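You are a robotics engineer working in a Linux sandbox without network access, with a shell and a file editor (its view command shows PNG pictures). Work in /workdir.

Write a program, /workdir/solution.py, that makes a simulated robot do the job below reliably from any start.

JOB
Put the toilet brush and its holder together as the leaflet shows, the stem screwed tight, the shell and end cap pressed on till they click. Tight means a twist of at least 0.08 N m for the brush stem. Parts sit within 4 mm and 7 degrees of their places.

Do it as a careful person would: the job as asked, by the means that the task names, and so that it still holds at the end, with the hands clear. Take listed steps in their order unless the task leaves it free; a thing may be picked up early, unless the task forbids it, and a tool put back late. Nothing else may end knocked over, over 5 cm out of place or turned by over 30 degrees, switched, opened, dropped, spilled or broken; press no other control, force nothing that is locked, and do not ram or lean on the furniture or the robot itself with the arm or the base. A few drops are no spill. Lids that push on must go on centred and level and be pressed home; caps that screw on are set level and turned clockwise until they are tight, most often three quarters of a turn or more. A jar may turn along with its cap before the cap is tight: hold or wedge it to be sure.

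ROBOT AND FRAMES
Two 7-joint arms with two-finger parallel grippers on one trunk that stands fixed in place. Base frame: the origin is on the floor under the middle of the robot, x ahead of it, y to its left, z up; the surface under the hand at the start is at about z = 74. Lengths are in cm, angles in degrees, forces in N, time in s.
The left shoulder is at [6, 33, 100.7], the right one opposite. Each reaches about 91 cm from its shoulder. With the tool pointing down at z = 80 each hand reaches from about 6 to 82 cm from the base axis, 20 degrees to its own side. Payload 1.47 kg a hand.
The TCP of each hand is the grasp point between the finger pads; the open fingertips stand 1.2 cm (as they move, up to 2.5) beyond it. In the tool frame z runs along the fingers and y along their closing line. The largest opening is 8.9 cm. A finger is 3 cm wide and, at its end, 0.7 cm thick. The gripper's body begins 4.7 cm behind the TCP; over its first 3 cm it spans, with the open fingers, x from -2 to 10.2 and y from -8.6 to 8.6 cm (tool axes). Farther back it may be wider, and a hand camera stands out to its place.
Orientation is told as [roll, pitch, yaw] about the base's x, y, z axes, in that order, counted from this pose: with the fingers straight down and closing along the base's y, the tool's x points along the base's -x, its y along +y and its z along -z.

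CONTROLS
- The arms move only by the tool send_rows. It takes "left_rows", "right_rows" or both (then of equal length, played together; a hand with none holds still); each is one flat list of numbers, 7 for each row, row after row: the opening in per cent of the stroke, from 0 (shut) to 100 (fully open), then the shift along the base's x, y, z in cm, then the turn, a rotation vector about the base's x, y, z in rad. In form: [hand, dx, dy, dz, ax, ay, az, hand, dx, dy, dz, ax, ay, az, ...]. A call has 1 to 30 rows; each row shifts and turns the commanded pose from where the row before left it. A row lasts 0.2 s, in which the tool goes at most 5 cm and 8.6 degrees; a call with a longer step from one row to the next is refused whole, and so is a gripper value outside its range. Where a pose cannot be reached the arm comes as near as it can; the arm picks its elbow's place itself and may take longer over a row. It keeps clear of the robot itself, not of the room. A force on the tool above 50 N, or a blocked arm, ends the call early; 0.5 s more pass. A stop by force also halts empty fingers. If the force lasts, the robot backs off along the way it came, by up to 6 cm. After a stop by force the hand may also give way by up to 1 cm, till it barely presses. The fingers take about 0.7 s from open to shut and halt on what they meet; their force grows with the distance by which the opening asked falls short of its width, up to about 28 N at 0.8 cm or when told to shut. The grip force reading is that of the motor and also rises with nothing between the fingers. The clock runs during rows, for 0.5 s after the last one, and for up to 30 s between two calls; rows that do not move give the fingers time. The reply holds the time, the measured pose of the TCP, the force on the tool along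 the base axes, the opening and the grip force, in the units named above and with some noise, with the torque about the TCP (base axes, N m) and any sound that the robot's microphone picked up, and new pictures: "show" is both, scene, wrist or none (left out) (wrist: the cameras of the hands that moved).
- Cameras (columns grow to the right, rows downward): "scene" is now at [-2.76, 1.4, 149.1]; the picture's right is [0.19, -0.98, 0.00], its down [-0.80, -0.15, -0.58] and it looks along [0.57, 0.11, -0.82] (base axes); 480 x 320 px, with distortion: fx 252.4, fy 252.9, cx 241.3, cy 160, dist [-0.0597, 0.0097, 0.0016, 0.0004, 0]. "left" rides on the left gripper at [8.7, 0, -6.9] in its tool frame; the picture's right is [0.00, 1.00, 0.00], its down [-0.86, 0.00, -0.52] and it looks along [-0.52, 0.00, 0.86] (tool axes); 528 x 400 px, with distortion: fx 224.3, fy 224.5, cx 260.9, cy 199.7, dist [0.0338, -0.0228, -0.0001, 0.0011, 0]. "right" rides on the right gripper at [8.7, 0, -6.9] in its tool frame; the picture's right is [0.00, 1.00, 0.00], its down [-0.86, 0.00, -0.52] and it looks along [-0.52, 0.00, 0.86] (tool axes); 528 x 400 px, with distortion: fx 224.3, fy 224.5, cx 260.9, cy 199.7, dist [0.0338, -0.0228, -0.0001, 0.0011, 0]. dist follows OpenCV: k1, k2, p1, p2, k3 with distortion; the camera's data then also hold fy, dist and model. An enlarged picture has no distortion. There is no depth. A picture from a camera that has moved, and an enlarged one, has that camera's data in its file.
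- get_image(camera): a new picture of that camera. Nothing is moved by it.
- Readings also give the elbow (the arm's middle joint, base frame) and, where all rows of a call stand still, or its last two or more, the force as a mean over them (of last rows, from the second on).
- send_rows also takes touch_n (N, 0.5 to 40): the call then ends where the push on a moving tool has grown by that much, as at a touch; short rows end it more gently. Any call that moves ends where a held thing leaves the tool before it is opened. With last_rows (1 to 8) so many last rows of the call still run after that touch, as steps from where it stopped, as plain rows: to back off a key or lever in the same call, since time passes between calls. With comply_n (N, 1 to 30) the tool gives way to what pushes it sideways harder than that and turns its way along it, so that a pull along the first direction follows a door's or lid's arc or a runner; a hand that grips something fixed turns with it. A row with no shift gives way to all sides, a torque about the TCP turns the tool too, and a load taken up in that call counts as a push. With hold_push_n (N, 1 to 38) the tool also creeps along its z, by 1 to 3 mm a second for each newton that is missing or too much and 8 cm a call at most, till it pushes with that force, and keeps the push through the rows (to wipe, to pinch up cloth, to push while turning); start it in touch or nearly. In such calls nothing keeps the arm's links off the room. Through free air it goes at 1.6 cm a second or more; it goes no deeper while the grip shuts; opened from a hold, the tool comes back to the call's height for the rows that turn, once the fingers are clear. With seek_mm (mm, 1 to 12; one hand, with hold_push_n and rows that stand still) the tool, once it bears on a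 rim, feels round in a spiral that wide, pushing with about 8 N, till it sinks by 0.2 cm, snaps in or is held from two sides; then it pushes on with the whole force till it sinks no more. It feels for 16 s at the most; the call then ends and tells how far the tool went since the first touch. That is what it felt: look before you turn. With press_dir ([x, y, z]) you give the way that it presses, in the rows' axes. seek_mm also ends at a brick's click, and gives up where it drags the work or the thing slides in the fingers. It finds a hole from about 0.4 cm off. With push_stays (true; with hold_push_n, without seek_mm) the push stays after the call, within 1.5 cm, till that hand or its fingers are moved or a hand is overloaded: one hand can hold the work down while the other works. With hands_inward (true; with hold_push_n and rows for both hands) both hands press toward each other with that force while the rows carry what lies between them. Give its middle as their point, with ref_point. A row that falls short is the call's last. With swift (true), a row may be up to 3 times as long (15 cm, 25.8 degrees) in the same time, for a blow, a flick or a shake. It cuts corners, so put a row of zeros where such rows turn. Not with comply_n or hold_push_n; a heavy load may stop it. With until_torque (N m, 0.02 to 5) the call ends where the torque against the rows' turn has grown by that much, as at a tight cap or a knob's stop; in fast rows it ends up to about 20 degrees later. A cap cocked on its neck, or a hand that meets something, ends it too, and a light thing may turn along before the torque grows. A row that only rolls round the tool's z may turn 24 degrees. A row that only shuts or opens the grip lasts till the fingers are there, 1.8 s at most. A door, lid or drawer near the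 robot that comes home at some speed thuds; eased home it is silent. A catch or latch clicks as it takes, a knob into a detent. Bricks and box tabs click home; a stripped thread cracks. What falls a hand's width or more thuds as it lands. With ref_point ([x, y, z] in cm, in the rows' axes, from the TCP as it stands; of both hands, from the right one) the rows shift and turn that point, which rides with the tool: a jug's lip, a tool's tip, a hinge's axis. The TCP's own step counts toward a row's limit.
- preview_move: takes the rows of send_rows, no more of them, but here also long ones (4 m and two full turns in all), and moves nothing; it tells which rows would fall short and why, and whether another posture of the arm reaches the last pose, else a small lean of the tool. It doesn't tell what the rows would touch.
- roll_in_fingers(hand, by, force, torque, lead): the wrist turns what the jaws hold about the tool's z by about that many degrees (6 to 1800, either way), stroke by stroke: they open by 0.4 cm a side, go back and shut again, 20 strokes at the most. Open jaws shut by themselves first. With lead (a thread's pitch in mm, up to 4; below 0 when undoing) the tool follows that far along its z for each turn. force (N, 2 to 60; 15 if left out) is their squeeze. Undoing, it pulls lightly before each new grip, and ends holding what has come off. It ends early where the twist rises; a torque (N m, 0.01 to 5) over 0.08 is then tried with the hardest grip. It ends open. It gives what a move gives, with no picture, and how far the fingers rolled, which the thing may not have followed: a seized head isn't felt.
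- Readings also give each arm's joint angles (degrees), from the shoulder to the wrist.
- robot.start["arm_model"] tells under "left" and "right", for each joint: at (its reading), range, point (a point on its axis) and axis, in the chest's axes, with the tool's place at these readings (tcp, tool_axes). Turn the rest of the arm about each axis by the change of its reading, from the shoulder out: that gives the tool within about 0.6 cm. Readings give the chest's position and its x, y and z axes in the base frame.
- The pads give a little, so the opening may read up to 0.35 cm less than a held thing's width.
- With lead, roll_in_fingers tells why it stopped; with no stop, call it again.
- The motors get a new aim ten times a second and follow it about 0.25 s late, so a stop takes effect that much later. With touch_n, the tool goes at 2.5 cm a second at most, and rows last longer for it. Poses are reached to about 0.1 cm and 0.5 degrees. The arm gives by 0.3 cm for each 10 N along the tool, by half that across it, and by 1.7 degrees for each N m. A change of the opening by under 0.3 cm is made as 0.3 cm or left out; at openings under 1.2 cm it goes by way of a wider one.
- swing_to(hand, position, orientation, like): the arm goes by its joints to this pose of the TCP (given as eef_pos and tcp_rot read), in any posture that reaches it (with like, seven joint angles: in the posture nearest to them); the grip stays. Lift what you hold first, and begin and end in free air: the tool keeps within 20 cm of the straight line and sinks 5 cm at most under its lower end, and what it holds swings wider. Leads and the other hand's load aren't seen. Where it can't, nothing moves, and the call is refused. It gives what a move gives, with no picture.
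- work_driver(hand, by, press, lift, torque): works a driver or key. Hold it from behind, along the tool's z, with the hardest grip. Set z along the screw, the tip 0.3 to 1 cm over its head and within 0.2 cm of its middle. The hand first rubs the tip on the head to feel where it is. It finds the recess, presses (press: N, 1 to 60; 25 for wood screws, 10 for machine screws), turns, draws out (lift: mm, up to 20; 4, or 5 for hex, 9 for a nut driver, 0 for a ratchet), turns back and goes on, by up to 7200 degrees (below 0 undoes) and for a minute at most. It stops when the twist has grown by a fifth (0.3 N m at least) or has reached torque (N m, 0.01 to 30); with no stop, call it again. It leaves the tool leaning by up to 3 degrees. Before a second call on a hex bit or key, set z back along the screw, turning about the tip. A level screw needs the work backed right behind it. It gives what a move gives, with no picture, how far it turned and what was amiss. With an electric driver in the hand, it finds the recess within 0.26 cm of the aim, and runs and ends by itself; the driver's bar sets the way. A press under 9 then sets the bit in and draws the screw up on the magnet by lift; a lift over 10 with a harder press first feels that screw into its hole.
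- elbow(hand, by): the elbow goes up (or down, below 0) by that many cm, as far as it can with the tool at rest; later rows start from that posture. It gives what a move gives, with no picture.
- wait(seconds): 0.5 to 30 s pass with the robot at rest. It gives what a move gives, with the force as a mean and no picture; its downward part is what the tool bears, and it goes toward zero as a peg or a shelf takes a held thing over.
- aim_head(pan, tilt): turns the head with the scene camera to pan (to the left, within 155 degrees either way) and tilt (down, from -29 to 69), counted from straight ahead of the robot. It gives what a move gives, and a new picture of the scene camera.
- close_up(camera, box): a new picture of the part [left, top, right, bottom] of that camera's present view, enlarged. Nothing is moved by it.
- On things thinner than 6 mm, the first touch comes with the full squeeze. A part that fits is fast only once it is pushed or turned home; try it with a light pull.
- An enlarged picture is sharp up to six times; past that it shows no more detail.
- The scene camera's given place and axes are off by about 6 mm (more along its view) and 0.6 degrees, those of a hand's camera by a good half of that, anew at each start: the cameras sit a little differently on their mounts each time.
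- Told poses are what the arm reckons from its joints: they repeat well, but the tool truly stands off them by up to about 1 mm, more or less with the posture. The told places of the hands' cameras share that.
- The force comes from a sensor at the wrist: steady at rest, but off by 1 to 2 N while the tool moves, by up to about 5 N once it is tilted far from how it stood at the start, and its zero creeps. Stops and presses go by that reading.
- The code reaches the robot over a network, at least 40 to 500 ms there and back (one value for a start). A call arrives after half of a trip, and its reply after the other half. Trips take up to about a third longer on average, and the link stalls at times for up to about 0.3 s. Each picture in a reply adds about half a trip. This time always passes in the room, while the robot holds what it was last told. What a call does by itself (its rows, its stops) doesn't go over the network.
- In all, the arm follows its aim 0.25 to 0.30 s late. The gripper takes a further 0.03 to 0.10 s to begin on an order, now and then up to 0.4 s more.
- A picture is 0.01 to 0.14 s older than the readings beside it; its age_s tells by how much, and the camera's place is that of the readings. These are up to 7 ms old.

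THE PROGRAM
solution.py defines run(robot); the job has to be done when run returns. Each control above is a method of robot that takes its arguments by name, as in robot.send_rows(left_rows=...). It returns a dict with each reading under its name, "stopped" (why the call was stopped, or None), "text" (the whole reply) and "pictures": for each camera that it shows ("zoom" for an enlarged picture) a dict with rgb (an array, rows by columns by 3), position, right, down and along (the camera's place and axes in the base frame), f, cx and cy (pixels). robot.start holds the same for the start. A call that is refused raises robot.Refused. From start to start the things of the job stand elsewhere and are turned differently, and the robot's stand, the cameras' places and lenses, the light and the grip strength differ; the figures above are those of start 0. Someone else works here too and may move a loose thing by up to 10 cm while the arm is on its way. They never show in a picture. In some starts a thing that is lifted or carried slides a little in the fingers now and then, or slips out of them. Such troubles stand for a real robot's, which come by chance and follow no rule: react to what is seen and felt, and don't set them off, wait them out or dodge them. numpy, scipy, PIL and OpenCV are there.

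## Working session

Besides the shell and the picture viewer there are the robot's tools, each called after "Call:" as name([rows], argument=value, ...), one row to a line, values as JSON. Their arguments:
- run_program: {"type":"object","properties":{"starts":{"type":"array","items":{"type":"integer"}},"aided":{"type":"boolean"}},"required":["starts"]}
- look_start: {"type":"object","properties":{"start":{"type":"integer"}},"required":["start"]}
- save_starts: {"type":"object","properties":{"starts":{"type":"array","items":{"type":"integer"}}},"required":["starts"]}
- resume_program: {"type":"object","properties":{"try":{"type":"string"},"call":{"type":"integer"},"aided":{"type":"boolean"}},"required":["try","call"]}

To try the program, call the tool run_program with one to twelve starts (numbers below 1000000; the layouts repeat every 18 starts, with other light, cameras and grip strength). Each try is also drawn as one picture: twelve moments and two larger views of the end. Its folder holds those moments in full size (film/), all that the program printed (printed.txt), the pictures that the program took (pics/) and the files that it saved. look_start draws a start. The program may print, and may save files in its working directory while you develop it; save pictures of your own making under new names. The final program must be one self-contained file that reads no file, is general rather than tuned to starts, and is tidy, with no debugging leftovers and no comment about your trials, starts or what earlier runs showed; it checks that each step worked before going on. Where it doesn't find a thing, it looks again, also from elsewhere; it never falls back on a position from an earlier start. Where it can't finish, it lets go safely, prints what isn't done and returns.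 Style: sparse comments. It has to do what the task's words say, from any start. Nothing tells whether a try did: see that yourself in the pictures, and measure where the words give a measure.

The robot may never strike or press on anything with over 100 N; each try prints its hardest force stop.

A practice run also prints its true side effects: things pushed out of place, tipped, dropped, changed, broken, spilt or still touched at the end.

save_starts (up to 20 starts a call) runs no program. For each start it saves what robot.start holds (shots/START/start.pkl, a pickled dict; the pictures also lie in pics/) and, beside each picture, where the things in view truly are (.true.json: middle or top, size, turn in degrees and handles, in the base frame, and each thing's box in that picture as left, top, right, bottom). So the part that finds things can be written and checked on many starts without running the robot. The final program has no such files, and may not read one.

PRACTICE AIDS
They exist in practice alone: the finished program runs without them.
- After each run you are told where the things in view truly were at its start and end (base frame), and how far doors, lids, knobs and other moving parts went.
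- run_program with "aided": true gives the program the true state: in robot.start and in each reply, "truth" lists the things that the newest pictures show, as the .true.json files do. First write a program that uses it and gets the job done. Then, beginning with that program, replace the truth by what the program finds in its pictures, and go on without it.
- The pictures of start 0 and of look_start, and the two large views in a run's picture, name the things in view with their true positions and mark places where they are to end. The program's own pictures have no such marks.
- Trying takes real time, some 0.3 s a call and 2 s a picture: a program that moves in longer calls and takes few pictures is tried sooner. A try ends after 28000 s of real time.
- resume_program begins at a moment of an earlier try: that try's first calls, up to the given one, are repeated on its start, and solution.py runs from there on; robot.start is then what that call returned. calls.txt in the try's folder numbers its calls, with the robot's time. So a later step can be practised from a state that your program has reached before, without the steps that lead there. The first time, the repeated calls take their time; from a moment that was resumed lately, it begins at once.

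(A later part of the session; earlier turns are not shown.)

```bash
cd /workdir && cat mk2.sh ed.py dev/log.py dev/tail2.py dev/c1.py dev/env.py dev/off.py
```

```text
cat "$@" dev/log.py dev/tail2.py > solution.py
import sys
def sub(f, a, b, n=1):
    s = open(f).read()
    assert s.count(a) >= 1, ('missing', f, a[:60])
    assert n == 0 or s.count(a) == n, ('count', s.count(a), f, a[:60])
    open(f, 'w').write(s.replace(a, b))
def cut(f, a, b, new):
    s = open(f).read(); assert s.count(a) == 1, ('start', s.count(a), a); i = s.index(a); j = s.index(b, i + 1) if b else len(s)
    open(f, 'w').write(s[:i] + new + s[j:])
G, A, S, P, V, F, M, J = ['/workdir/src/%s.py' % n for n in ('a_geo', 'b_arm', 'c_shape', 'd_parts', 'e_view', 'f_find', 'g_move', 'h_job')]

import pickle, time
np.set_printoptions(precision=2, suppress=True, linewidth=170)
_call = Link.__call__
_LOG = []
def _logged(self, control, **kw):
    r = _call(self, control, **kw)
    pics = {k: {a: b for a, b in v.items() if a != 'rgb'} for k, v in r.get('pictures', {}).items()}
    _LOG.append((len(_LOG) + 1, control, kw, {k: v for k, v in self.readings.items() if k not in ('pictures', 'arm_model', 'text')}, pics, r.get('heard'), r.get('stopped')))
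    h = kw.get('hand') or ('left' if 'left_rows' in kw else 'right' if 'right_rows' in kw else None)
    if h:
        keys = ('time_s', 'left_', 'right_', 'chest', 'head pan', 'left joints allow', 'right joints allow')
        n = len(kw.get(h + '_rows', [])) // 7
        print(f' #{len(_LOG)} t{r.get("time_s"):.0f} {control[:4]}{n or ""} {h[0].upper()}', {k: v for k, v in kw.items() if 'rows' not in k and k not in ('hand', 'like', 'position', 'orientation')} or '', r.get(h + '_eef_pos'), r.get(h + '_tcp_rot'), 'F', r.get(h + '_ft_force'), 'op', r.get(h + '_opening'),
              ' | '.join(l for l in r['text'].split('\n') if not l.startswith(keys)))
    else:
        print(f' #{len(_LOG)} pic', control, kw.get('camera'))
    return r
Link.__call__ = _logged
_run = run
def run(robot):
    t0 = time.process_time()
    pickle.dump({k: v for k, v in robot.start.items() if k != 'pictures'}, open('start.pkl', 'wb'))
    try: _run(robot)
    except Exception:
        import traceback; print(traceback.format_exc())
    pickle.dump(_LOG, open('log.pkl', 'wb'))
    print('cpu', round(time.process_time() - t0), 'calls', len(_LOG))
    print(' ' * 2600)
MOUNT = frame([0, 1, 0], [-.8549, 0, -.5188], [-.5188, 0, .8549], [8.7, 0, -6.9])
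def eye_pose(position, az, el):
    return shift(position) @ turn(Z, az) @ turn(Y, el) @ frame(Y, Z, X, (0, 0, 0)) @ inv(MOUNT)
def travel(arm, goal):
    q1, c = arm.chain.reach([goal])
    if not np.isfinite(c[0]) or c[0] > 2.5: print('unreachable', goal[:3, 3], c); return False
    q0 = arm.chain.solve([arm.tool], arm.joints[None])[0]
    t = np.linspace(0, 1, 7)[1:, None]
    K = arm.chain.forward(q0 + t * (q1 - q0))[0]
    K[:, :3, 3] = arm.tool[:3, 3] + t * (goal[:3, 3] - arm.tool[:3, 3]); K[-1] = goal
    path = [arm.tool]
    for k in K: path += between(path[-1], k)
    arm.follow(path[1:])
    print('   plan', np.degrees(q1[0]).round(), c.round(2), 'got', np.degrees(arm.joints).round(), 'err', arm.tool[:3, 3] - goal[:3, 3], round(angle(arm.tool, goal), 2))
    if np.abs(arm.joints - q1[0]).max() > .45:
        try:
            arm.link('swing_to', hand=arm.side, position=goal[:3, 3].tolist(), orientation=Rotation.from_matrix((goal @ DOWN)[:3, :3]).as_euler('xyz', degrees=True).tolist(), like=np.degrees(q1[0]).tolist())
            print('   plan swing got', np.degrees(arm.joints).round())
        except arm.link.robot.Refused as e: print('   plan refused', e)
    return True
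def zoom(link, lens, cam, T, P, rad):
    c = apply(inv(T), np.array(P)); H, W = lens['rgb'].shape[:2]
    u = c[:2] / c[2] * lens['f'] + [lens['cx'], lens['cy']]
    hh = np.clip(rad * lens['f'] / c[2], H / 12, H / 2 - 1); ww = hh * W / H
    u = np.clip(u, [ww, hh], [W - ww, H - hh])
    link('close_up', camera=cam, box=[float(v) for v in (u[0] - ww, u[1] - hh, u[0] + ww, u[1] + hh)])
def run(robot):
    link = Link(robot); L, R = Arm(link, 'left'), Arm(link, 'right')
    for a in (L, R): a.slide(shift(Z * (110 - a.tool[2, 3])) @ a.tool)
    def pair(a, T):
        if not travel(a, T): return
        link('get_image', camera=a.side); a.slide(a.tool @ shift(4 * Y)); link('get_image', camera=a.side)
    pair(L, eye_pose((46, 6, 116), 90, 65))
    pair(L, eye_pose((52, 38, 120), 180, 85))
    pair(L, eye_pose((48, 60, 116), -90, 70))
    travel(L, eye_pose((28, 62, 116), -70, 45))
    pair(R, eye_pose((44, 14, 116), -90, 68))
    pair(R, eye_pose((52, -10, 120), 180, 85))
    pair(R, eye_pose((48, -34, 116), 90, 65))
    travel(R, eye_pose((32, -48, 116), 70, 45))
    p = link('aim_head', pan=15, tilt=54)['pictures']['scene']
    T = frame(p['right'], p['down'], p['along'], p['position'])
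    for y in (45, 13, -19): zoom(link, p, 'scene', T, (47, y, 78), 23)
import os; os.environ['OMP_NUM_THREADS'] = os.environ['OPENBLAS_NUM_THREADS'] = '1'
import glob
for f in sorted(glob.glob('/workdir/src/*.py')) + ['/workdir/dev/off.py']: exec(compile(open(f).read(), f, 'exec'))
cv2.setNumThreads(1)
SETS = sorted(glob.glob('runs/01[67]_start*'), key=lambda d: int(d.split('start')[1]) % 18)
def num(d): return int(d.split('start')[1])
def short(t): return type(t).__name__.lower()
# offline helpers
import glob, json, pickle, time, sys, os
from PIL import Image
sys.path.insert(0, '/workdir')
from lay import truth as _truth
np.set_printoptions(precision=2, suppress=True, linewidth=170)
NAMES = dict(foot='holder foot', shell='holder shell', cup='drip cup', head='brush head', guard='splash guard', stem='brush stem', grip='handle grip', cap='end cap', rack='brush parts board', board='holder parts board')
def truth(s): return {**_truth(s % 18 + 18), **_truth(s % 18)}
class FakeRobot:
    def __init__(s, st): s.start = st
def readpic(f):
    p = json.load(open(f[:-4] + '.json')); p['rgb'] = np.array(Image.open(f).convert('RGB')); return p
def load(d, start=True, only=None):
    """dict number -> View"""
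    st = pickle.load(open(d + '/start.pkl', 'rb')) if os.path.exists(d + '/start.pkl') else pickle.load(open('shots/%d/start.pkl' % (int(d.split('start')[1]) % 36), 'rb'))
    link = Link(FakeRobot(st)); arms = [Arm(link, h) for h in ('left', 'right')]
    cams = {c: Camera(c, readpic(f'{d}/pics/000_{c}.png')) for c in ('scene', 'left', 'right')}
    V = {}
    if start:
        for c in cams: V['0' + c] = View(cams[c], readpic(f'{d}/pics/000_{c}.png'), [Figure(a) for a in arms])
    files = [f for f in sorted(glob.glob(f'{d}/pics/*.png')) if '/000_' not in f]
    for e in pickle.load(open(d + '/log.pkl', 'rb')):
        link.readings.update(e[3])
        n = len(e[4]) if len(e) > 4 else 1 if e[1] in ('get_image', 'close_up', 'aim_head') else {'both': 2, 'wrist': 1, 'scene': 1}.get(e[2].get('show'), 0)
        for _ in range(min(n, len(files))):
            f = files.pop(0); c = f[:-4].split('_')[-1]; zoom = c == 'zoom'; k = e[0] if len(e) > 4 else int(f.split('/')[-1][:3])
            if only and k not in only: continue
            c = e[2]['camera'] if zoom else c
            v = V[k] = View(cams[c], readpic(f), [Figure(a) for a in arms]); v.zoom = zoom; v.n = k
    return V, cams
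def draw(view, things, others=(), s=2, crop=None, robot=False):
    im = cv2.resize(view.rgb, None, fx=s, fy=s, interpolation=cv2.INTER_CUBIC)
    im = np.uint8(255 * (im / 255.) ** .7)
    if robot:
        px = lattice(np.arange(0, view.camera.size[0], 5.), np.arange(0, view.camera.size[1], 5.))
        P = apply(view.pose, np.c_[(px - view.centre) / view.f, np.ones(len(px))] * 200)
        for u in px[~view.shows(P)]: cv2.circle(im, tuple(int(a) for a in u * s), 0, (255, 0, 255), -1)
    for t in things:
        for m in match_all([t], [view], [*[o for o in things if o is not t], *others], .1, 600):
            w, _ = m.weigh(.03)
            for u, a in zip(m.pixels, w): cv2.circle(im, tuple(int(round(v)) for v in ((u + .5) * s - .5) * 16), 14, (int(255 * (1 - a)), int(255 * a), 0), -1, cv2.LINE_AA, 4)
    if crop is not None:
        u = (view.project(crop.middle) * s).astype(int); r = int(crop.shape.radius * view.scale(crop.middle) * s * 1.1)
        im = cv2.getRectSubPix(im, (2 * r, 2 * r), (float(np.clip(u[0], 0, im.shape[1])), float(np.clip(u[1], 0, im.shape[0]))))
    return im
def sheet(ims, cols, size, out='pics/m1.png'):
    M = Image.new('RGB', (size[0] * cols, size[1] * -(-len(ims) // cols)))
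    for k, i in enumerate(ims):
        i = Image.fromarray(i); f = min(size[0] / i.width, size[1] / i.height)
        M.paste(i.resize((int(i.width * f), int(i.height * f)), Image.LANCZOS), (k % cols * size[0], k // cols * size[1]))
    M.save(out)
def true_pose(t, shape):
    T = turn(Z, t['yaw']) @ turn(X, t['tilt'] if t['tilt'] > 30 else 0)
    return shift(t['centre']) @ T @ shift(-shape.middle)
```

```bash
cd /workdir && cat dev/t1.py; echo ------; cat dev/t2.py; echo -----; cat dev/t3.py; echo -----; cat dev/x8.py; echo ----; cat lay.py; ls dev runs | head -100
```

```text
exec(open('dev/env.py').read())
TH = [k() for k in (Foot, Shell, Cup, Head, Guard, Stem, Grip, Cap, Rack, Board)]
tints = {t.name: [] for t in TH}
for d in SETS:
    V, cams = load(d); T = truth(num(d)); views = list(V.values())
    th = [t for t in TH if NAMES[t.name] in T]
    for t in th: t.pose = true_pose(T[NAMES[t.name]], t.shape)
    t0 = time.time(); fit(th, views, blurs=(.6, .4, .2, .08, .03), count=150, calibrate=True); dt = time.time() - t0
    E = np.array([t.middle - T[NAMES[t.name]]['centre'] for t in th[:8]])
    g = lattice(np.arange(30, 60., 1), np.arange(0, 30., 1), [74.])
    out = []
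    for c in cams.values():
        m = np.array([np.median(sample(v.tint, v.project(g[v.shows(g)])), 0) for v in views if v.camera is c and v.shows(g).sum() > 200]); c.table_tint = np.median(m, 0)
        out.append(f'{np.exp(c.table_tint).round()} sd{m.mean(1).std():.2f}')
    print(num(d) % 18, f'{dt:.1f}s mean', E.mean(0), 'max', np.abs(E - E.mean(0)).max(0), *out)
    for t in th:
        for v in views:
            P = t.skin[:200]; P = P[v.shows(P)]
            if len(P) > 100: x = np.median(sample(v.tint, v.project(P)) - v.camera.table_tint, 0); tints[t.name].append([x.mean(), x[1] - x[0], x[2] - x[1]])
for k, v in tints.items(): print(k, np.percentile(v, 5, 0), np.median(v, 0), np.percentile(v, 95, 0))
V, cams = load('runs/004_start0'); print(list(V))
sheet([draw(v, [], robot=True) for v in list(V.values())[0:1] + list(V.values())[3:11]], 3, (528, 400))
------
exec(open('dev/env.py').read())
TH = [k() for k in (Rack, Board, Cup, Foot, Guard, Grip, Cap, Head, Shell, Stem)]
for d in SETS[int(sys.argv[1])::int(sys.argv[2])]:
    V, cams = load(d); T = truth(num(d)); W = list(V.values()); views = W[1:3] + W[3:15:2] + W[16:]
    g = lattice(np.arange(30, 60., 1), np.arange(0, 30., 1), [74.])
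    for c in cams.values(): c.table_tint = np.median(np.concatenate([sample(v.tint, v.project(g))[v.shows(g)] for v in views if v.camera is c]), 0)
    for t in TH: t.pose = None
    def floor(P):
        z = np.full(len(P), TABLE)
        for b in TH[:2]:
            if b.pose is not None and b is not t: z[(np.abs(apply(inv(b.pose), P)[:, :2]) < (10, 15)).all(1)] = TABLE + .8
        return z
    print('layout', num(d) % 18)
    for i, t in enumerate(TH):
        t0 = time.time(); res = []
        for k, rest in enumerate(t.rests):
            for n, G in enumerate(itertools.islice(guesses(t, rest, views, ((15, 85), (-42, 68)), floor), 4)):
                t.pose = G; fit([t], views, TH[:i], blurs=(.5, .25, .1, .04), count=100)
                res.append((evidence(t, views, TH[:i]), k, n, norm(t.middle - T[NAMES[t.name]]['centre']) if NAMES[t.name] in T else -1, t.pose))
        res.sort(key=lambda r: -r[0]); t.pose = res[0][4]
        far = [r for r in res if r[3] > 2][:1]
        print(f'  {t.name:6s} {time.time() - t0:4.1f}s', ' | '.join('%.2f r%d n%d d%.1f' % r[:4] for r in res[:1] + [r for r in res if r[1] != res[0][1]][:1] + far), 'BAD' if res[0][3] > .5 else '')
        if i in (2, 5): fit(TH[:i + 1], W, calibrate=True, count=100, blurs=(.6, .3, .15, .05))
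-----
exec(open('dev/env.py').read())
TH = [k() for k in (Rack, Board, Cup, Foot, Guard, Grip, Cap, Head, Shell, Stem)]
ims = []
for d in [SETS[i] for i in (3, 4, 8, 9, 12, 14)]:
    V, cams = load(d); T = truth(num(d)); W = list(V.values())
    th = [t for t in TH if NAMES[t.name] in T]
    for t in th: t.pose = true_pose(T[NAMES[t.name]], t.shape)
    fit(th, W, blurs=(.6, .4, .2, .08), count=100, calibrate=True)
    t0 = time.time(); C = [stereo_points(a, b) for a, b in zip(W[3:15:2], W[4:15:2])]; P = np.concatenate(C)
    P = P[P[:, 2] > 76]; P = P[cKDTree(np.concatenate([t.skin for t in th])).query(P, distance_upper_bound=3)[0] > 2.5]
    P = P[cKDTree(P).query_ball_point(P, 1.5, return_length=True) > 12]
    print(len(P), time.time() - t0)
    im = np.zeros((480, 720, 3), np.uint8)
    def px(Q): return np.clip(((120 - Q[:, 0]) * 4).astype(int), 0, 479), np.clip(((110 - Q[:, 1]) * 4).astype(int), 0, 719)
    for t in th: im[px(t.skin)] = 70 if isinstance(t, Board) else 160
    P = P[np.argsort(P[:, 2])]; o = np.zeros_like(im); o[px(P)] = cv2.applyColorMap(np.uint8(np.clip((P[:, 2] - 74) * 7 + 30, 0, 255)), cv2.COLORMAP_TURBO)[:, 0, ::-1]
    ims.append(np.maximum(im, cv2.dilate(o, np.ones((2, 2)))))
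sheet(ims, 2, (720, 480))
-----
def run(robot):
    g = Rig1(robot); L, R = 'left', 'right'
    g.goto(R, pose(turn(Z, 90) @ DOWN, [40, -40, 112]))
    f, fy, _ = tr(g, 'holder foot')
    t = g.truth['holder shell']; c = np.array(t['centre'])
    w = turn(Z, t['yaw']) @ X * (1 if t['yaw'] == 97 else -1); d = np.cross(w, Z)
    phi = np.radians(40); z = d * np.cos(phi) - Z * np.sin(phi); n = d * np.sin(phi) + Z * np.cos(phi)
    def hook(th, gap=0, sgn=1):
        th = np.radians(th)
        Q = c + d * 5.25 - Z * 2.9 + d * (-10.5 * np.cos(th) + 5.6 * np.sin(th)) + Z * (10.5 * np.sin(th) + 5.6 * np.cos(th))
        return frame(z, sgn * w, Q + n * (1.8 - gap) + z * (2.4 - tipz(3.6)))
    g.grip(L, 3.6)
    T = g.goto(L, *[up(back(hook(0, .7, s), 5), 12) for s in (1, -1)]); sg = np.sign(T[:3, 0] @ w)
    G = hook(0, .7, sg)
    g.line(L, back(G, 5)); g.line(L, G, touch_n=4)
    P = np.array([G[:3, 3]] + [hook(th, 0, sg)[:3, 3] for th in np.linspace(0, 33, 12)])
    r = g.call('send_rows', left_rows=[float(v) for dp in np.diff(P, axis=0) for v in (g.open[L], *dp, 0, 0, 0)], show='wrist'); g.note(r, L); g.see('holder shell')
    g.grip(L, 0, show='wrist'); g.see('holder shell'); g.shift(L, [0, 0, 14], step=3); g.see('holder shell')
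    T = g.goto(L, *tops([f[0], f[1], 100], (fy, fy + 180)))
    over(g, L, 'holder shell', f, fy)
    g.shift(L, [0, 0, -12]); ft = over(g, L, 'holder shell', f, fy)
    g.shift(L, [0, 0, -4], touch_n=6, step=.2); g.see('holder shell', 'holder foot')
    g.grip(L, 2.5); g.shift(L, [0, 0, 5]); g.grip(L, 6.8)
    T = g.tool(L); g.line(L, pose(turn(Z, 45) @ T[:3, :3], [f[0], f[1], 89]))
    g.shift(L, [0, 0, -3], touch_n=4, step=.2)
    press(g, L); g.see('holder shell')
    g.shift(L, [0, 0, 18])
    f, fy, _ = tr(g, 'holder foot')
    T = pick(g, L, 'drip cup', 1.1, 5.8)
    g.shift(L, [0, 0, 18])
    T = g.goto(L, *tops([f[0], f[1], 103], (fy, fy + 180)))
    g.shift(L, [0, 0, -6]); ft = over(g, L, 'drip cup', f, fy)
    g.shift(L, [0, 0, -11], touch_n=4, step=.4); g.see('drip cup')
    g.grip(L, 8.9); g.shift(L, [0, 0, 20])
    print('=== head')
    g.goto(L, lookpose([f[0], f[1], 94], 36, -83, 25))
    T = pick(g, R, 'brush head', 3.6, 1.6, op=5)
    g.shift(R, [0, 0, 18])
    T = g.goto(R, *tops([f[0], f[1], 104], (fy, fy + 180)))
    g.shift(R, [0, 0, -2]); ft = over(g, R, 'brush head', f, fy); side(g, R, L, 'brush head', 8)
    g.shift(R, [0, 0, -13], touch_n=4, step=.45); g.see('brush head'); still(g, R, 3, hold_push_n=8); g.see('brush head')
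    g.grip(R, 5); g.shift(R, [0, 0, 16]); g.see('brush head'); g.zoom(L, [f[0], f[1], 89], 4)
    g.goto(R, lookpose([f[0], f[1], 94], 34, 97, 25))
    print('=== guard')
    T = pick(g, L, 'splash guard', 1.1, 3.0)
    g.shift(L, [0, 0, 24])
    T = g.goto(L, *tops([f[0], f[1], 110], (fy, fy + 180))); side(g, L, R, 'splash guard', 5)
    g.shift(L, [0, 0, -14]); ft = over(g, L, 'splash guard', tr(g, 'brush head')[0], fy); side(g, L, R, 'splash guard', 6)
    g.shift(L, [0, 0, -8], touch_n=4, step=.3); g.see('splash guard', 'brush head')
    g.grip(L, 8.9); g.shift(L, [0, 0, 16]); side(g, L, R, 'splash guard', 6)
    g.goto(L, lookpose([f[0], f[1], 98], 40, -83, 20))
    print('=== stem')
    T = pick(g, R, 'brush stem', 2.5, 1.3, yaws=(90,))
    g.shift(R, [0, 0, 20])
    g.line(R, *tops([f[0], f[1], 111], (90,))); side(g, R, L, 'brush stem', 10)
    g.shift(R, [0, 0, -2]); ft = over(g, R, 'brush stem', tr(g, 'brush head')[0]); g.zoom(L, [f[0], f[1], 92], 4)
    g.shift(R, [0, 0, -4], touch_n=3, step=.15); g.see('brush stem', 'brush head'); g.zoom(L, [f[0], f[1], 92], 4)
    for i in range(3):
        r = g.call('roll_in_fingers', hand=R, by=1800, lead=1, torque=.1); g.note(r, R); g.see('brush stem', 'brush head', 'holder foot'); g.zoom(L, [f[0], f[1], 92], 4)
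        if r['stopped']: break
    g.grip(R, 5); g.shift(R, [0, 0, 8])
    print('=== grip')
    T = pick(g, R, 'handle grip', 2.5, 2.4, yaws=(90,), z0=114)
    g.shift(R, [0, 0, 36])
    g.line(R, *tops([f[0], f[1], 118], (90,))); ft = over(g, R, 'handle grip', tr(g, 'brush stem')[0]); side(g, R, L, 'handle grip', 7)
    g.shift(R, [0, 0, -14], touch_n=4, step=.48); g.see('handle grip'); still(g, R, 3, hold_push_n=8); g.see('handle grip', 'brush stem')
    g.grip(R, 5); g.shift(R, [0, 0, 8]); g.zoom(L, [f[0], f[1], 103], 6)
    print('=== cap')
    T = pick(g, R, 'end cap', 1.7, 2.5, yaws=(90,), z0=114)
    g.shift(R, [0, 0, 35])
    g.line(R, *tops([f[0], f[1], 111], (90,))); ft = over(g, R, 'end cap', tr(g, 'handle grip')[0]); side(g, R, L, 'end cap', 4)
    g.shift(R, [0, 0, -4], touch_n=4, step=.15); g.see('end cap')
    press(g, R); g.see('end cap')
    g.grip(R, 5); g.shift(R, [0, 0, 8]); g.zoom(L, [f[0], f[1], 105], 4); g.see('end cap', 'handle grip', 'brush stem')
----
import json,glob,pickle,sys
N=['holder foot','holder shell','drip cup','brush head','splash guard','brush stem','handle grip','end cap','brush parts board','holder parts board','brush leaflet']
def truth(s):
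    T={}
    for f in glob.glob(f'shots/{s}/pics/*.true.json'):
        for t in json.load(open(f))['things']: T[t['name']]=t
    return T
if __name__=='__main__':
  S=[int(a) for a in sys.argv[1:]]
  for n in N:
    print(n)
    for s in S:
        t=truth(s).get(n)
        print('  ',s,*( (t['centre'],t['size'],t['yaw'],t['tilt'],t['foot_top_z']) if t else '-'))
  print({n for s in S for n in truth(s)}-set(N))
dev:
aid.py
armmodel.py
base0.py
c1.py
env.py
kin0.py
log.py
model.py
model2.py
off.py
rig1.py
t1.py
t2.py
t3.py
tail.py
tail2.py
x1.py
x2.py
x3.py
x4.py
x5.py
x6.py
x7.py
x8.py
x9.py

runs:
001_start0
004_start0
005_start0
006_start0
007_start0
008_start0
009_start0
010_start0
011_start0
012_start0
012_start12
013_start18
014_start18
015_start12
015_start36
016_start0
016_start14
016_start4
017_start109
017_start110
017_start111
017_start113
017_start114
017_start115
017_start116
017_start117
017_start118
017_start120
017_start121
017_start123
```

View /workdir/start0/pics/000_scene.png

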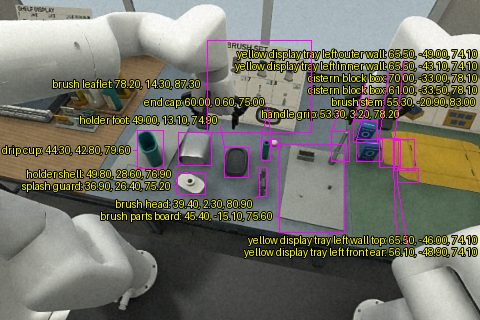

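```bash
cd /workdir && cat mk.sh; cat dev/rig1.py dev/aid.py; echo; cat dev/x9.py; python lay.py $(seq 0 17) | cut -c1-110 | head -160
```

```text
cat dev/base0.py dev/kin0.py dev/rig1.py dev/aid.py "$@" dev/tail.py > solution.py
def tipz(w): return np.sqrt(5.5 ** 2 - (w / 2 - .9) ** 2) - 2.99
def frame(z, x, p=(0, 0, 0)): return pose(np.array([x, np.cross(z, x), z]).T, p)
def up(T, h): return pose(T[:3, :3], T[:3, 3] + h * Z)
def back(T, d): return T @ pose(p=[0, 0, -d])
class Rig1(Rig):
    def __init__(s, robot):
        super().__init__(robot)
        st = dict(robot.start)
        if 'arm_model' not in st: print('no arm model'); st['arm_model'] = ARM_MODEL
        s.chain = {h: Chain(st, h) for h in ('left', 'right')}
    def best(s, h, Ts):
        q, c = s.chain[h].postures(Ts)
        i, j = np.unravel_index(c.argmin(), c.shape)
        return Ts[i], np.degrees(q[i, j]), c[i, j]
    def goto(s, h, *Ts):
        T, q, c = s.best(h, Ts)
        print('   plan', q.round(1), round(c, 2))
        s.swing(h, T, q)
        return T
    def see(s, *names):
        s.call('get_image', camera='scene')
        for n in names: print('   TRUE', s.truth.get(n))
def tr(g, n):
    g.see(n); t = g.truth[n]
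    return np.array(t['centre']), t['yaw'], t['foot_top_z']
def tops(p, yaws): return [pose(turn(Z, y) @ DOWN, p) for y in yaws]
def fine(g, h, T, **kw):
    g.line(h, T); return g.line(h, T, **kw)
def pick(g, h, n, tip, w, yaws=None, op=None, z0=104):
    c, yaw, ft = tr(g, n)
    g.grip(h, op or min(8.9, w + 2.5))
    T = g.goto(h, *tops([c[0], c[1], z0], yaws or (yaw, yaw + 180)))
    T[2, 3] = ft[1] - tip + tipz(w)
    fine(g, h, up(T, tip + 1)); g.line(h, T, touch_n=5)
    g.grip(h, 0, show='wrist')
    return T
def side(g, h, o, n, rad):
    c, yaw, ft = tr(g, n)
    g.zoom(o, c, rad); g.zoom('scene', c, rad)
def still(g, h, n=3, **kw):
    r = g.call('send_rows', **{h + '_rows': [g.open[h], 0, 0, 0, 0, 0, 0] * n}, **kw); g.note(r, h)
def over(g, h, n, xy, yaw=None):
    c, y, ft = tr(g, n); T = g.tool(h)
    if yaw is not None: T[:3, :3] = turn(Z, (yaw - y + 90) % 180 - 90) @ T[:3, :3]
    T[:2, 3] += xy[:2] - c[:2]
    fine(g, h, T, show='wrist')
    return ft
def rows(g, h, d, n=1, pause=0, **kw):
    r = g.call('send_rows', **{h + '_rows': [g.open[h], *d] * n + [g.open[h], 0, 0, 0, 0, 0, 0] * pause}, **kw); g.note(r, h)
def press(g, h, most=42):
    for i in range(14):
        F = np.array(g.r[h + '_ft_force'])
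        if F[2] > most - 3: break
        r = g.call('send_rows', **{h + '_rows': [g.open[h], F[0] * .012, F[1] * .012, -min(.2, .03 * (most - F[2])), 0, 0, 0]}); g.note(r, h)
        if 'heard' in r or r['stopped']: break

def run(robot):
    g = Rig1(robot); L, R = 'left', 'right'
    g.goto(R, pose(turn(Z, 90) @ DOWN, [40, -40, 112]))
    f, fy, _ = tr(g, 'holder foot')
    t = g.truth['holder shell']; c = np.array(t['centre'])
    w = turn(Z, t['yaw']) @ X; d = np.cross(w, Z)
    phi = np.radians(40); z = d * np.cos(phi) - Z * np.sin(phi); n = d * np.sin(phi) + Z * np.cos(phi)
    def hook(th, gap=0, sgn=1):
        th = np.radians(th)
        Q = c + d * 5.25 - Z * 2.9 + d * (-10.5 * np.cos(th) + 5.6 * np.sin(th)) + Z * (10.5 * np.sin(th) + 5.6 * np.cos(th))
        return frame(z, sgn * w, Q + n * (1.8 - gap) + z * (2.4 - tipz(3.6)))
    for sg in (1, -1):
        g.goto(L, lookpose(c - sg * d * 5.25, 26, t['yaw'] - 90 * sg, 50)); g.zoom(L, c - sg * d * 5.25, 4)
    g.goto(L, lookpose(c, 30, t['yaw'], 80), lookpose(c, 30, t['yaw'] + 180, 80)); g.zoom(L, c, 6)
    g.grip(L, 3.6)
    T = g.goto(L, *[up(back(hook(0, .7, s), 5), 12) for s in (1, -1)]); sg = np.sign(T[:3, 0] @ w)
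    G = hook(0, .7, sg)
    g.line(L, back(G, 5)); g.line(L, G, touch_n=4)
    P = np.array([G[:3, 3]] + [hook(th, 0, sg)[:3, 3] for th in np.linspace(0, 33, 12)])
    r = g.call('send_rows', left_rows=[float(v) for dp in np.diff(P, axis=0) for v in (g.open[L], *dp, 0, 0, 0)], show='wrist'); g.note(r, L); g.see('holder shell')
    g.grip(L, 0, show='wrist'); g.see('holder shell'); g.shift(L, [0, 0, 14], step=3); g.see('holder shell')
    T = g.goto(L, *tops([f[0], f[1], 100], (fy, fy + 180)))
    over(g, L, 'holder shell', f, fy)
    g.shift(L, [0, 0, -12]); ft = over(g, L, 'holder shell', f, fy)
    g.shift(L, [0, 0, -4], touch_n=6, step=.2); g.see('holder shell', 'holder foot')
    g.grip(L, 2.5); g.shift(L, [0, 0, 5]); g.grip(L, 6.8)
    T = g.tool(L); g.line(L, pose(turn(Z, 45) @ T[:3, :3], [f[0], f[1], 89]))
    g.shift(L, [0, 0, -3], touch_n=4, step=.2)
    for n in (15, 25, 32, 38):
        still(g, L, 4, hold_push_n=n)
    g.see('holder shell'); g.shift(L, [0, 0, 4]); g.shift(L, [0, 0, 14])
    g.goto(L, lookpose([f[0], f[1], 84], 24, fy + 80, 45)); g.zoom(L, [f[0], f[1], 85], 3.5)
holder foot
   0 [49.0, 13.1, 74.9] [12.8, 8.6, 1.8] -173.0 0 [74.0, 75.8]
   1 [48.2, 15.6, 74.9] [12.8, 8.6, 1.8] -48.0 0 [74.0, 75.8]
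   2 [54.2, 15.6, 74.9] [12.8, 8.6, 1.8] -145.0 0 [74.0, 75.8]
   3 [48.2, 9.6, 74.9] [12.8, 8.6, 1.8] 131.0 0 [74.0, 75.8]
   4 [55.6, 22.2, 74.9] [12.8, 8.6, 1.8] -150.0 0 [74.0, 75.8]
   5 [56.7, 25.1, 74.9] [12.8, 8.6, 1.8] 66.0 0 [74.0, 75.8]
   6 [59.7, 25.2, 74.9] [12.8, 8.6, 1.8] -95.0 0 [74.0, 75.8]
   7 [51.0, 17.6, 74.9] [12.8, 8.6, 1.8] -15.0 0 [74.0, 75.8]
   8 [48.1, 22.9, 74.9] [12.8, 8.6, 1.8] -126.0 0 [74.0, 75.8]
   9 [41.2, 16.5, 74.9] [12.8, 8.6, 1.8] 122.0 0 [74.0, 75.8]
   10 [52.3, 9.0, 74.9] [12.8, 8.6, 1.8] -85.0 0 [74.0, 75.8]
   11 [49.5, 17.8, 74.9] [12.8, 8.6, 1.8] 18.0 0 [74.0, 75.8]
   12 [48.5, 15.3, 74.9] [12.8, 8.6, 1.8] -134.0 0 [74.0, 75.8]
   13 [49.5, 22.5, 74.9] [12.8, 8.6, 1.8] 1.0 0 [74.0, 75.8]
   14 [52.6, 6.6, 74.9] [12.8, 8.6, 1.8] 97.0 0 [74.0, 75.8]
   15 [53.9, 23.2, 74.9] [12.8, 8.6, 1.8] -26.0 0 [74.0, 75.8]
   16 [47.6, 12.7, 74.9] [12.8, 8.6, 1.8] -162.0 0 [74.0, 75.8]
   17 [50.3, 8.9, 74.9] [12.8, 8.6, 1.8] 172.0 0 [74.0, 75.8]
holder shell
   0 [49.8, 28.6, 76.9] [10.0, 5.8, 10.5] 97.0 90 [74.0, 79.8]
   1 [40.4, 33.4, 77.3] [10.0, 5.8, 10.5] -26.0 95 [74.0, 80.7]
   2 [64.7, 50.9, 77.4] [10.0, 5.8, 10.5] -129.0 85 [73.7, 81.0]
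   3 [22.9, 36.6, 77.2] [10.0, 5.8, 10.5] -88.0 97 [73.6, 80.7]
   4 [73.1, 55.4, 76.9] [10.0, 5.8, 10.5] -99.0 90 [74.0, 79.8]
   5 [45.7, 45.9, 77.2] [10.0, 5.8, 10.5] 93.0 90 [73.4, 81.0]
   6 [54.0, 40.6, 77.5] [10.0, 5.8, 10.5] 171.0 83 [74.0, 81.1]
   7 [59.1, 34.8, 77.3] [10.0, 5.8, 10.5] -33.0 95 [73.7, 80.9]
   8 [66.8, 56.6, 76.9] [10.0, 5.8, 10.5] 127.0 90 [74.0, 79.8]
   9 [58.1, 54.6, 77.5] [10.0, 5.8, 10.5] -19.0 84 [73.6, 81.4]
   10 [55.9, 43.8, 77.7] [10.0, 5.8, 10.5] -143.0 90 [74.8, 80.6]
   11 [55.3, 32.3, 77.2] [10.0, 5.8, 10.5] 128.0 90 [73.4, 80.9]
   12 [31.6, 28.2, 76.9] [10.0, 5.8, 10.5] -160.0 90 [74.0, 79.8]
   13 [54.8, 50.5, 77.6] [10.0, 5.8, 10.5] 74.0 98 [74.0, 81.2]
   14 [48.4, 21.7, 76.9] [10.0, 5.8, 10.5] 123.0 90 [74.0, 79.8]
   15 [69.1, 57.1, 77.1] [10.0, 5.8, 10.5] -173.0 90 [73.5, 80.8]
   16 [62.5, 48.0, 77.3] [10.0, 5.8, 10.5] 49.0 95 [73.7, 80.9]
   17 [52.3, 23.8, 76.9] [10.0, 5.8, 10.5] -7.0 90 [74.0, 79.8]
drip cup
   0 [44.3, 42.8, 79.6] [10.0, 5.8, 9.7] -140.0 0 [74.8, 84.5]
   1 [46.3, 47.2, 79.6] [10.0, 5.8, 9.7] -93.0 0 [74.8, 84.5]
   2 [47.3, 46.9, 79.6] [10.0, 5.8, 9.7] -84.0 0 [74.8, 84.5]
   3 [41.9, 39.8, 79.6] [10.0, 5.8, 9.7] -84.0 0 [74.8, 84.5]
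   4 [47.6, 46.9, 79.6] [10.0, 5.8, 9.7] 74.0 0 [74.8, 84.5]
   5 [58.0, 60.5, 79.6] [10.0, 5.8, 9.7] -104.0 0 [74.8, 84.5]
   6 [50.2, 52.6, 79.6] [10.0, 5.8, 9.7] -95.0 0 [74.8, 84.5]
   7 [48.8, 47.6, 79.6] [10.0, 5.8, 9.7] -43.0 0 [74.8, 84.5]
   8 [38.7, 54.3, 79.6] [10.0, 5.8, 9.7] 91.0 0 [74.8, 84.5]
   9 [39.5, 50.9, 79.6] [10.0, 5.8, 9.7] 122.0 0 [74.8, 84.5]
   10 [46.7, 36.5, 79.6] [10.0, 5.8, 9.7] 100.0 0 [74.8, 84.5]
   11 [47.0, 45.9, 79.6] [10.0, 5.8, 9.7] -81.0 0 [74.8, 84.5]
   12 [45.2, 42.7, 79.6] [10.0, 5.8, 9.7] -20.0 0 [74.8, 84.5]
   13 [38.8, 52.1, 79.6] [10.0, 5.8, 9.7] -92.0 0 [74.8, 84.5]
   14 [48.3, 44.8, 79.6] [10.0, 5.8, 9.7] 48.0 0 [74.8, 84.5]
   15 [52.0, 50.7, 79.6] [10.0, 5.8, 9.7] -41.0 0 [74.8, 84.5]
   16 [43.4, 43.0, 79.6] [10.0, 5.8, 9.7] 138.0 0 [74.8, 84.5]
   17 [48.1, 36.0, 79.6] [10.0, 5.8, 9.7] 144.0 0 [74.8, 84.5]
brush head
   0 [39.4, 2.3, 80.9] [5.1, 2.0, 13.9] 11.0 0 [74.0, 87.9]
   1 [31.3, 7.9, 80.9] [5.1, 2.0, 13.9] -104.0 0 [74.0, 87.9]
   2 [35.0, 7.3, 80.9] [5.1, 2.0, 13.9] -76.0 0 [74.0, 87.9]
   3 [40.2, -2.7, 80.9] [5.1, 2.0, 13.9] -35.0 0 [74.0, 87.9]
   4 [63.5, 4.4, 80.9] [5.1, 2.0, 13.9] 140.0 0 [74.0, 87.9]
   5 [62.8, -10.3, 81.7] [5.1, 2.0, 13.9] 39.0 0 [74.8, 88.7]
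   6 [42.7, 21.3, 80.9] [5.1, 2.0, 13.9] 37.0 0 [74.0, 87.9]
   7 [40.3, -20.2, 81.7] [5.1, 2.0, 13.9] -22.0 0 [74.8, 88.7]
   8 [36.1, -6.7, 81.7] [5.1, 2.0, 13.9] -120.0 0 [74.8, 88.7]
   9 [29.7, 5.8, 80.9] [5.1, 2.0, 13.9] 13.0 0 [74.0, 87.9]
   10 [38.9, 13.9, 80.9] [5.1, 2.0, 13.9] -16.0 0 [74.0, 87.9]
   11 [41.9, 2.4, 80.9] [5.1, 2.0, 13.9] 166.0 0 [74.0, 87.9]
   12 [41.4, 1.3, 75.0] [5.1, 2.0, 13.9] 17.0 90 [74.0, 76.0]
   13 [39.5, 7.9, 80.9] [5.1, 2.0, 13.9] 49.0 0 [74.0, 87.9]
   14 [40.1, -32.5, 81.0] [5.1, 2.0, 13.9] -51.0 0 [74.0, 87.9]
   15 [78.3, -4.0, 80.9] [5.1, 2.0, 13.9] 86.0 0 [74.0, 87.9]
   16 [26.4, 2.5, 80.9] [5.1, 2.0, 13.9] 157.0 0 [74.0, 87.9]
   17 [57.1, -0.7, 80.9] [5.1, 2.0, 13.9] -72.0 0 [74.0, 87.9]
splash guard
   0 [36.9, 26.4, 75.2] [10.0, 5.8, 2.4] -109.0 0 [74.0, 76.4]
   1 [53.7, 34.0, 75.7] [10.0, 5.8, 2.4] 112.0 7 [73.8, 77.6]
   2 [53.0, 33.8, 75.6] [10.0, 5.8, 2.4] -105.0 6 [73.8, 77.4]
   3 [32.2, 22.7, 75.2] [10.0, 5.8, 2.4] -3.0 0 [74.0, 76.4]
   4 [37.4, 14.5, 75.2] [10.0, 5.8, 2.4] 131.0 0 [74.0, 76.4]
   5 [69.9, 49.9, 76.0] [10.0, 5.8, 2.4] -98.0 0 [74.8, 77.2]
   6 [39.2, 33.5, 75.2] [10.0, 5.8, 2.4] 115.0 0 [74.0, 76.4]
   7 [35.8, 42.1, 75.7] [10.0, 5.8, 2.4] -62.0 13 [73.6, 77.7]
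   8 [45.4, 39.2, 75.7] [10.0, 5.8, 2.4] 126.0 7 [73.7, 77.6]
   9 [25.7, 54.4, 75.9] [10.0, 5.8, 2.4] 177.0 11 [73.7, 78.1]
   10 [33.5, 24.2, 75.6] [10.0, 5.8, 2.4] -91.0 6 [73.8, 77.4]
   11 [59.9, 51.7, 76.0] [10.0, 5.8, 2.4] 36.0 0 [74.8, 77.2]
   12 [51.0, 52.5, 76.0] [10.0, 5.8, 2.4] 1.0 0 [74.8, 77.2]
   13 [32.9, 34.4, 75.2] [10.0, 5.8, 2.4] 33.0 0 [74.0, 76.4]
   14 [59.9, 40.1, 76.0] [10.0, 5.8, 2.4] 84.0 0 [74.8, 77.2]
   15 [48.2, 36.1, 75.2] [10.0, 5.8, 2.4] -2.0 0 [74.0, 76.4]
   16 [36.7, 27.1, 75.2] [10.0, 5.8, 2.4] -41.0 0 [74.0, 76.4]
   17 [35.4, 21.8, 75.2] [10.0, 5.8, 2.4] -10.0 0 [74.0, 76.4]
brush stem
   0 [55.3, -20.9, 83.0] [2.2, 2.2, 16.5] -92.0 0 [74.8, 91.3]
   1 [54.0, -17.0, 83.0] [2.2, 2.2, 16.5] -99.0 0 [74.8, 91.3]
   2 [55.2, -24.1, 83.0] [2.2, 2.2, 16.5] -96.0 0 [74.8, 91.3]
   3 [48.9, -27.1, 83.0] [2.2, 2.2, 16.5] -87.0 0 [74.8, 91.3]
   4 [57.6, -16.7, 83.0] [2.2, 2.2, 16.5] -86.0 0 [74.8, 91.3]
   5 [68.1, -10.0, 83.0] [2.2, 2.2, 16.5] -90.0 0 [74.8, 91.3]
   6 [61.6, -15.2, 83.0] [2.2, 2.2, 16.5] -91.0 0 [74.8, 91.3]
   7 [61.6, -17.6, 83.0] [2.2, 2.2, 16.5] -88.0 0 [74.8, 91.3]
   8 [49.4, -6.0, 83.0] [2.2, 2.2, 16.5] -99.0 0 [74.8, 91.3]
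   9 [52.8, -17.1, 83.0] [2.2, 2.2, 16.5] -91.0 0 [74.8, 91.3]
   10 [58.0, -19.1, 83.0] [2.2, 2.2, 16.5] -85.0 0 [74.8, 91.3]
   11 [58.5, -19.5, 83.0] [2.2, 2.2, 16.5] -90.0 0 [74.8, 91.3]
   12 [49.6, -23.8, 83.0] [2.2, 2.2, 16.5] -93.0 0 [74.8, 91.3]
   13 [55.6, -18.6, 83.0] [2.2, 2.2, 16.5] -89.0 0 [74.8, 91.3]
   14 [56.0, -23.4, 83.0] [2.2, 2.2, 16.5] -100.0 0 [74.8, 91.3]
   15 [58.7, -12.6, 83.0] [2.2, 2.2, 16.5] -97.0 0 [74.8, 91.3]
   16 [50.5, -21.4, 83.0] [2.2, 2.2, 16.5] -92.0 0 [74.8, 91.3]
   17 [51.3, -27.0, 83.0] [2.2, 2.2, 16.5] -88.0 0 [74.8, 91.3]
handle grip
   0 [53.3, 3.2, 78.2] [2.4, 2.3, 8.5] 65.0 0 [74.0, 82.5]
   1 [64.7, -10.3, 75.1] [2.4, 2.3, 8.5] -97.0 90 [73.5, 76.8]
   2 [43.3, 4.4, 78.2] [2.4, 2.3, 8.5] 44.0 0 [74.0, 82.5]
   3 [28.8, 7.1, 78.2] [2.4, 2.3, 8.5] -98.0 0 [74.0, 82.5]
   4 [53.4, -19.9, 79.0] [2.4, 2.3, 8.5] -84.0 0 [74.8, 83.3]
   5 [65.8, 9.3, 78.2] [2.4, 2.3, 8.5] 122.0 0 [74.0, 82.5]
   6 [59.1, -5.0, 79.0] [2.4, 2.3, 8.5] 33.0 0 [74.8, 83.3]
   7 [40.0, 17.2, 78.2] [2.4, 2.3, 8.5] 123.0 0 [74.0, 82.5]
   8 [26.9, 0.6, 79.0] [2.4, 2.3, 8.5] -29.0 0 [74.8, 83.3]
   9 [57.3, -20.9, 79.0] [2.4, 2.3, 8.5] 74.0 0 [74.8, 83.3]
   10 [63.7, 4.9, 78.2] [2.4, 2.3, 8.5] -174.0 0 [74.0, 82.5]
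   11 [36.6, 15.2, 78.2] [2.4, 2.3, 8.5] -89.0 0 [74.0, 82.5]
   12 [53.8, -21.6, 79.0] [2.4, 2.3, 8.5] -81.0 0 [74.8, 83.3]
   13 [49.7, 6.9, 78.2] [2.4, 2.3, 8.5] -68.0 0 [74.0, 82.5]
   14 [48.9, -24.3, 79.0] [2.4, 2.3, 8.5] -80.0 0 [74.8, 83.3]
   15 [38.5, -7.1, 79.0] [2.4, 2.3, 8.5] -24.0 0 [74.8, 83.3]
   16 [35.9, 12.7, 78.2] [2.4, 2.3, 8.5] 22.0 0 [74.0, 82.5]
   17 [66.5, -21.1, 78.2] [2.4, 2.3, 8.5] 48.0 0 [74.0, 82.5]
end cap
   0 [60.0, 0.6, 75.0] [2.5, 2.5, 2.0] -93.0 0 [74.0, 76.0]
   1 [39.2, -25.7, 75.0] [2.5, 2.5, 2.0] -21.0 0 [74.0, 76.0]
   2 [52.6, 4.2, 75.0] [2.5, 2.5, 2.0] -129.0 0 [74.0, 76.0]
   3 [30.7, -31.4, 75.8] [2.5, 2.5, 2.0] -159.0 0 [74.8, 76.8]
   4 [54.7, 32.5, 75.0] [2.5, 2.5, 2.0] -55.0 0 [74.0, 76.0]
   5 [69.5, -5.8, 75.8] [2.5, 2.5, 2.0] -32.0 0 [74.8, 76.8]
   6 [49.7, 4.4, 75.0] [2.5, 2.5, 2.0] -34.0 180 [74.0, 76.0]
   7 [61.3, 9.0, 75.0] [2.5, 2.5, 2.0] 167.0 0 [74.0, 76.0]
   8 [62.5, -1.0, 75.0] [2.5, 2.5, 2.0] -47.0 0 [74.0, 76.0]
   9 [32.9, 32.4, 75.0] [2.5, 2.5, 2.0] 39.0 0 [74.0, 76.0]
   10 [63.9, -32.2, 75.0] [2.5, 2.5, 2.0] -165.0 0 [74.0, 76.0]
   11 [50.5, -8.5, 75.8] [2.5, 2.5, 2.0] 1.0 0 [74.8, 76.8]
   12 [32.3, 17.3, 75.0] [2.5, 2.5, 2.0] 84.0 0 [74.0, 76.0]
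   13 [59.5, 2.1, 75.0] [2.5, 2.5, 2.0] -98.0 0 [74.0, 76.0]
   14 [66.9, -17.5, 75.0] [2.5, 2.5, 2.0] 70.0 0 [74.0, 76.0]
   15 [62.7, 10.1, 75.0] [2.5, 2.5, 2.0] 77.0 0 [74.0, 76.0]
   16 [42.0, -2.9, 75.0] [2.5, 2.5, 2.0] -77.0 0 [74.0, 76.0]
   17 [33.0, -2.9, 75.0] [2.5, 2.5, 2.0] -2.0 0 [74.0, 76.0]
brush parts board
   0 [45.4, -15.1, 75.6] [20.0, 30.0, 3.3] -92.0 0 [74.0, 77.3]
   1 [45.0, -9.9, 75.6] [20.0, 30.0, 3.3] -99.0 0 [74.0, 77.3]
   2 [45.8, -17.6, 75.6] [20.0, 30.0, 3.3] -96.0 0 [74.0, 77.3]
   3 [38.6, -22.1, 75.6] [20.0, 30.0, 3.3] -87.0 0 [74.0, 77.3]
   4 [47.2, -11.9, 75.6] [20.0, 30.0, 3.3] -86.0 0 [74.0, 77.3]
   5 [58.1, -4.5, 75.6] [20.0, 30.0, 3.3] -90.0 0 [74.0, 77.3]
   6 [51.7, -9.5, 75.6] [20.0, 30.0, 3.3] -91.0 0 [74.0, 77.3]
```

```bash
cd /workdir && bash mk.sh dev/x8.py && cat dev/tail.py dev/aid.py | head -40; cat last.sh
```

```text
_run = run
def run(robot):
    try: _run(robot)
    except Exception:
        import traceback; print(traceback.format_exc())
    print(' ' * 2600)
def tr(g, n):
    g.see(n); t = g.truth[n]
    return np.array(t['centre']), t['yaw'], t['foot_top_z']
def tops(p, yaws): return [pose(turn(Z, y) @ DOWN, p) for y in yaws]
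def fine(g, h, T, **kw):
    g.line(h, T); return g.line(h, T, **kw)
def pick(g, h, n, tip, w, yaws=None, op=None, z0=104):
    c, yaw, ft = tr(g, n)
    g.grip(h, op or min(8.9, w + 2.5))
    T = g.goto(h, *tops([c[0], c[1], z0], yaws or (yaw, yaw + 180)))
    T[2, 3] = ft[1] - tip + tipz(w)
    fine(g, h, up(T, tip + 1)); g.line(h, T, touch_n=5)
    g.grip(h, 0, show='wrist')
    return T
def side(g, h, o, n, rad):
    c, yaw, ft = tr(g, n)
    g.zoom(o, c, rad); g.zoom('scene', c, rad)
def still(g, h, n=3, **kw):
    r = g.call('send_rows', **{h + '_rows': [g.open[h], 0, 0, 0, 0, 0, 0] * n}, **kw); g.note(r, h)
def over(g, h, n, xy, yaw=None):
    c, y, ft = tr(g, n); T = g.tool(h)
    if yaw is not None: T[:3, :3] = turn(Z, (yaw - y + 90) % 180 - 90) @ T[:3, :3]
    T[:2, 3] += xy[:2] - c[:2]
    fine(g, h, T, show='wrist')
    return ft
def rows(g, h, d, n=1, pause=0, **kw):
    r = g.call('send_rows', **{h + '_rows': [g.open[h], *d] * n + [g.open[h], 0, 0, 0, 0, 0, 0] * pause}, **kw); g.note(r, h)
def press(g, h, most=42):
    for i in range(14):
        F = np.array(g.r[h + '_ft_force'])
        if F[2] > most - 3: break
        r = g.call('send_rows', **{h + '_rows': [g.open[h], F[0] * .012, F[1] * .012, -min(.2, .03 * (most - F[2])), 0, 0, 0]}); g.note(r, h)
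        if 'heard' in r or r['stopped']: break
D=$(ls -d runs/* | tail -1); grep -v -e zoom -e '   plan' -e '   q ' $D/printed.txt | sed "s/'size': [^]]*], //; s/[{}',]//g" | cut -c1-${1:-300};  ls $D/pics/*.png | xargs -n1 basename | grep -v scene | tr '\n' ' ' | sed 's/.png//g'
```

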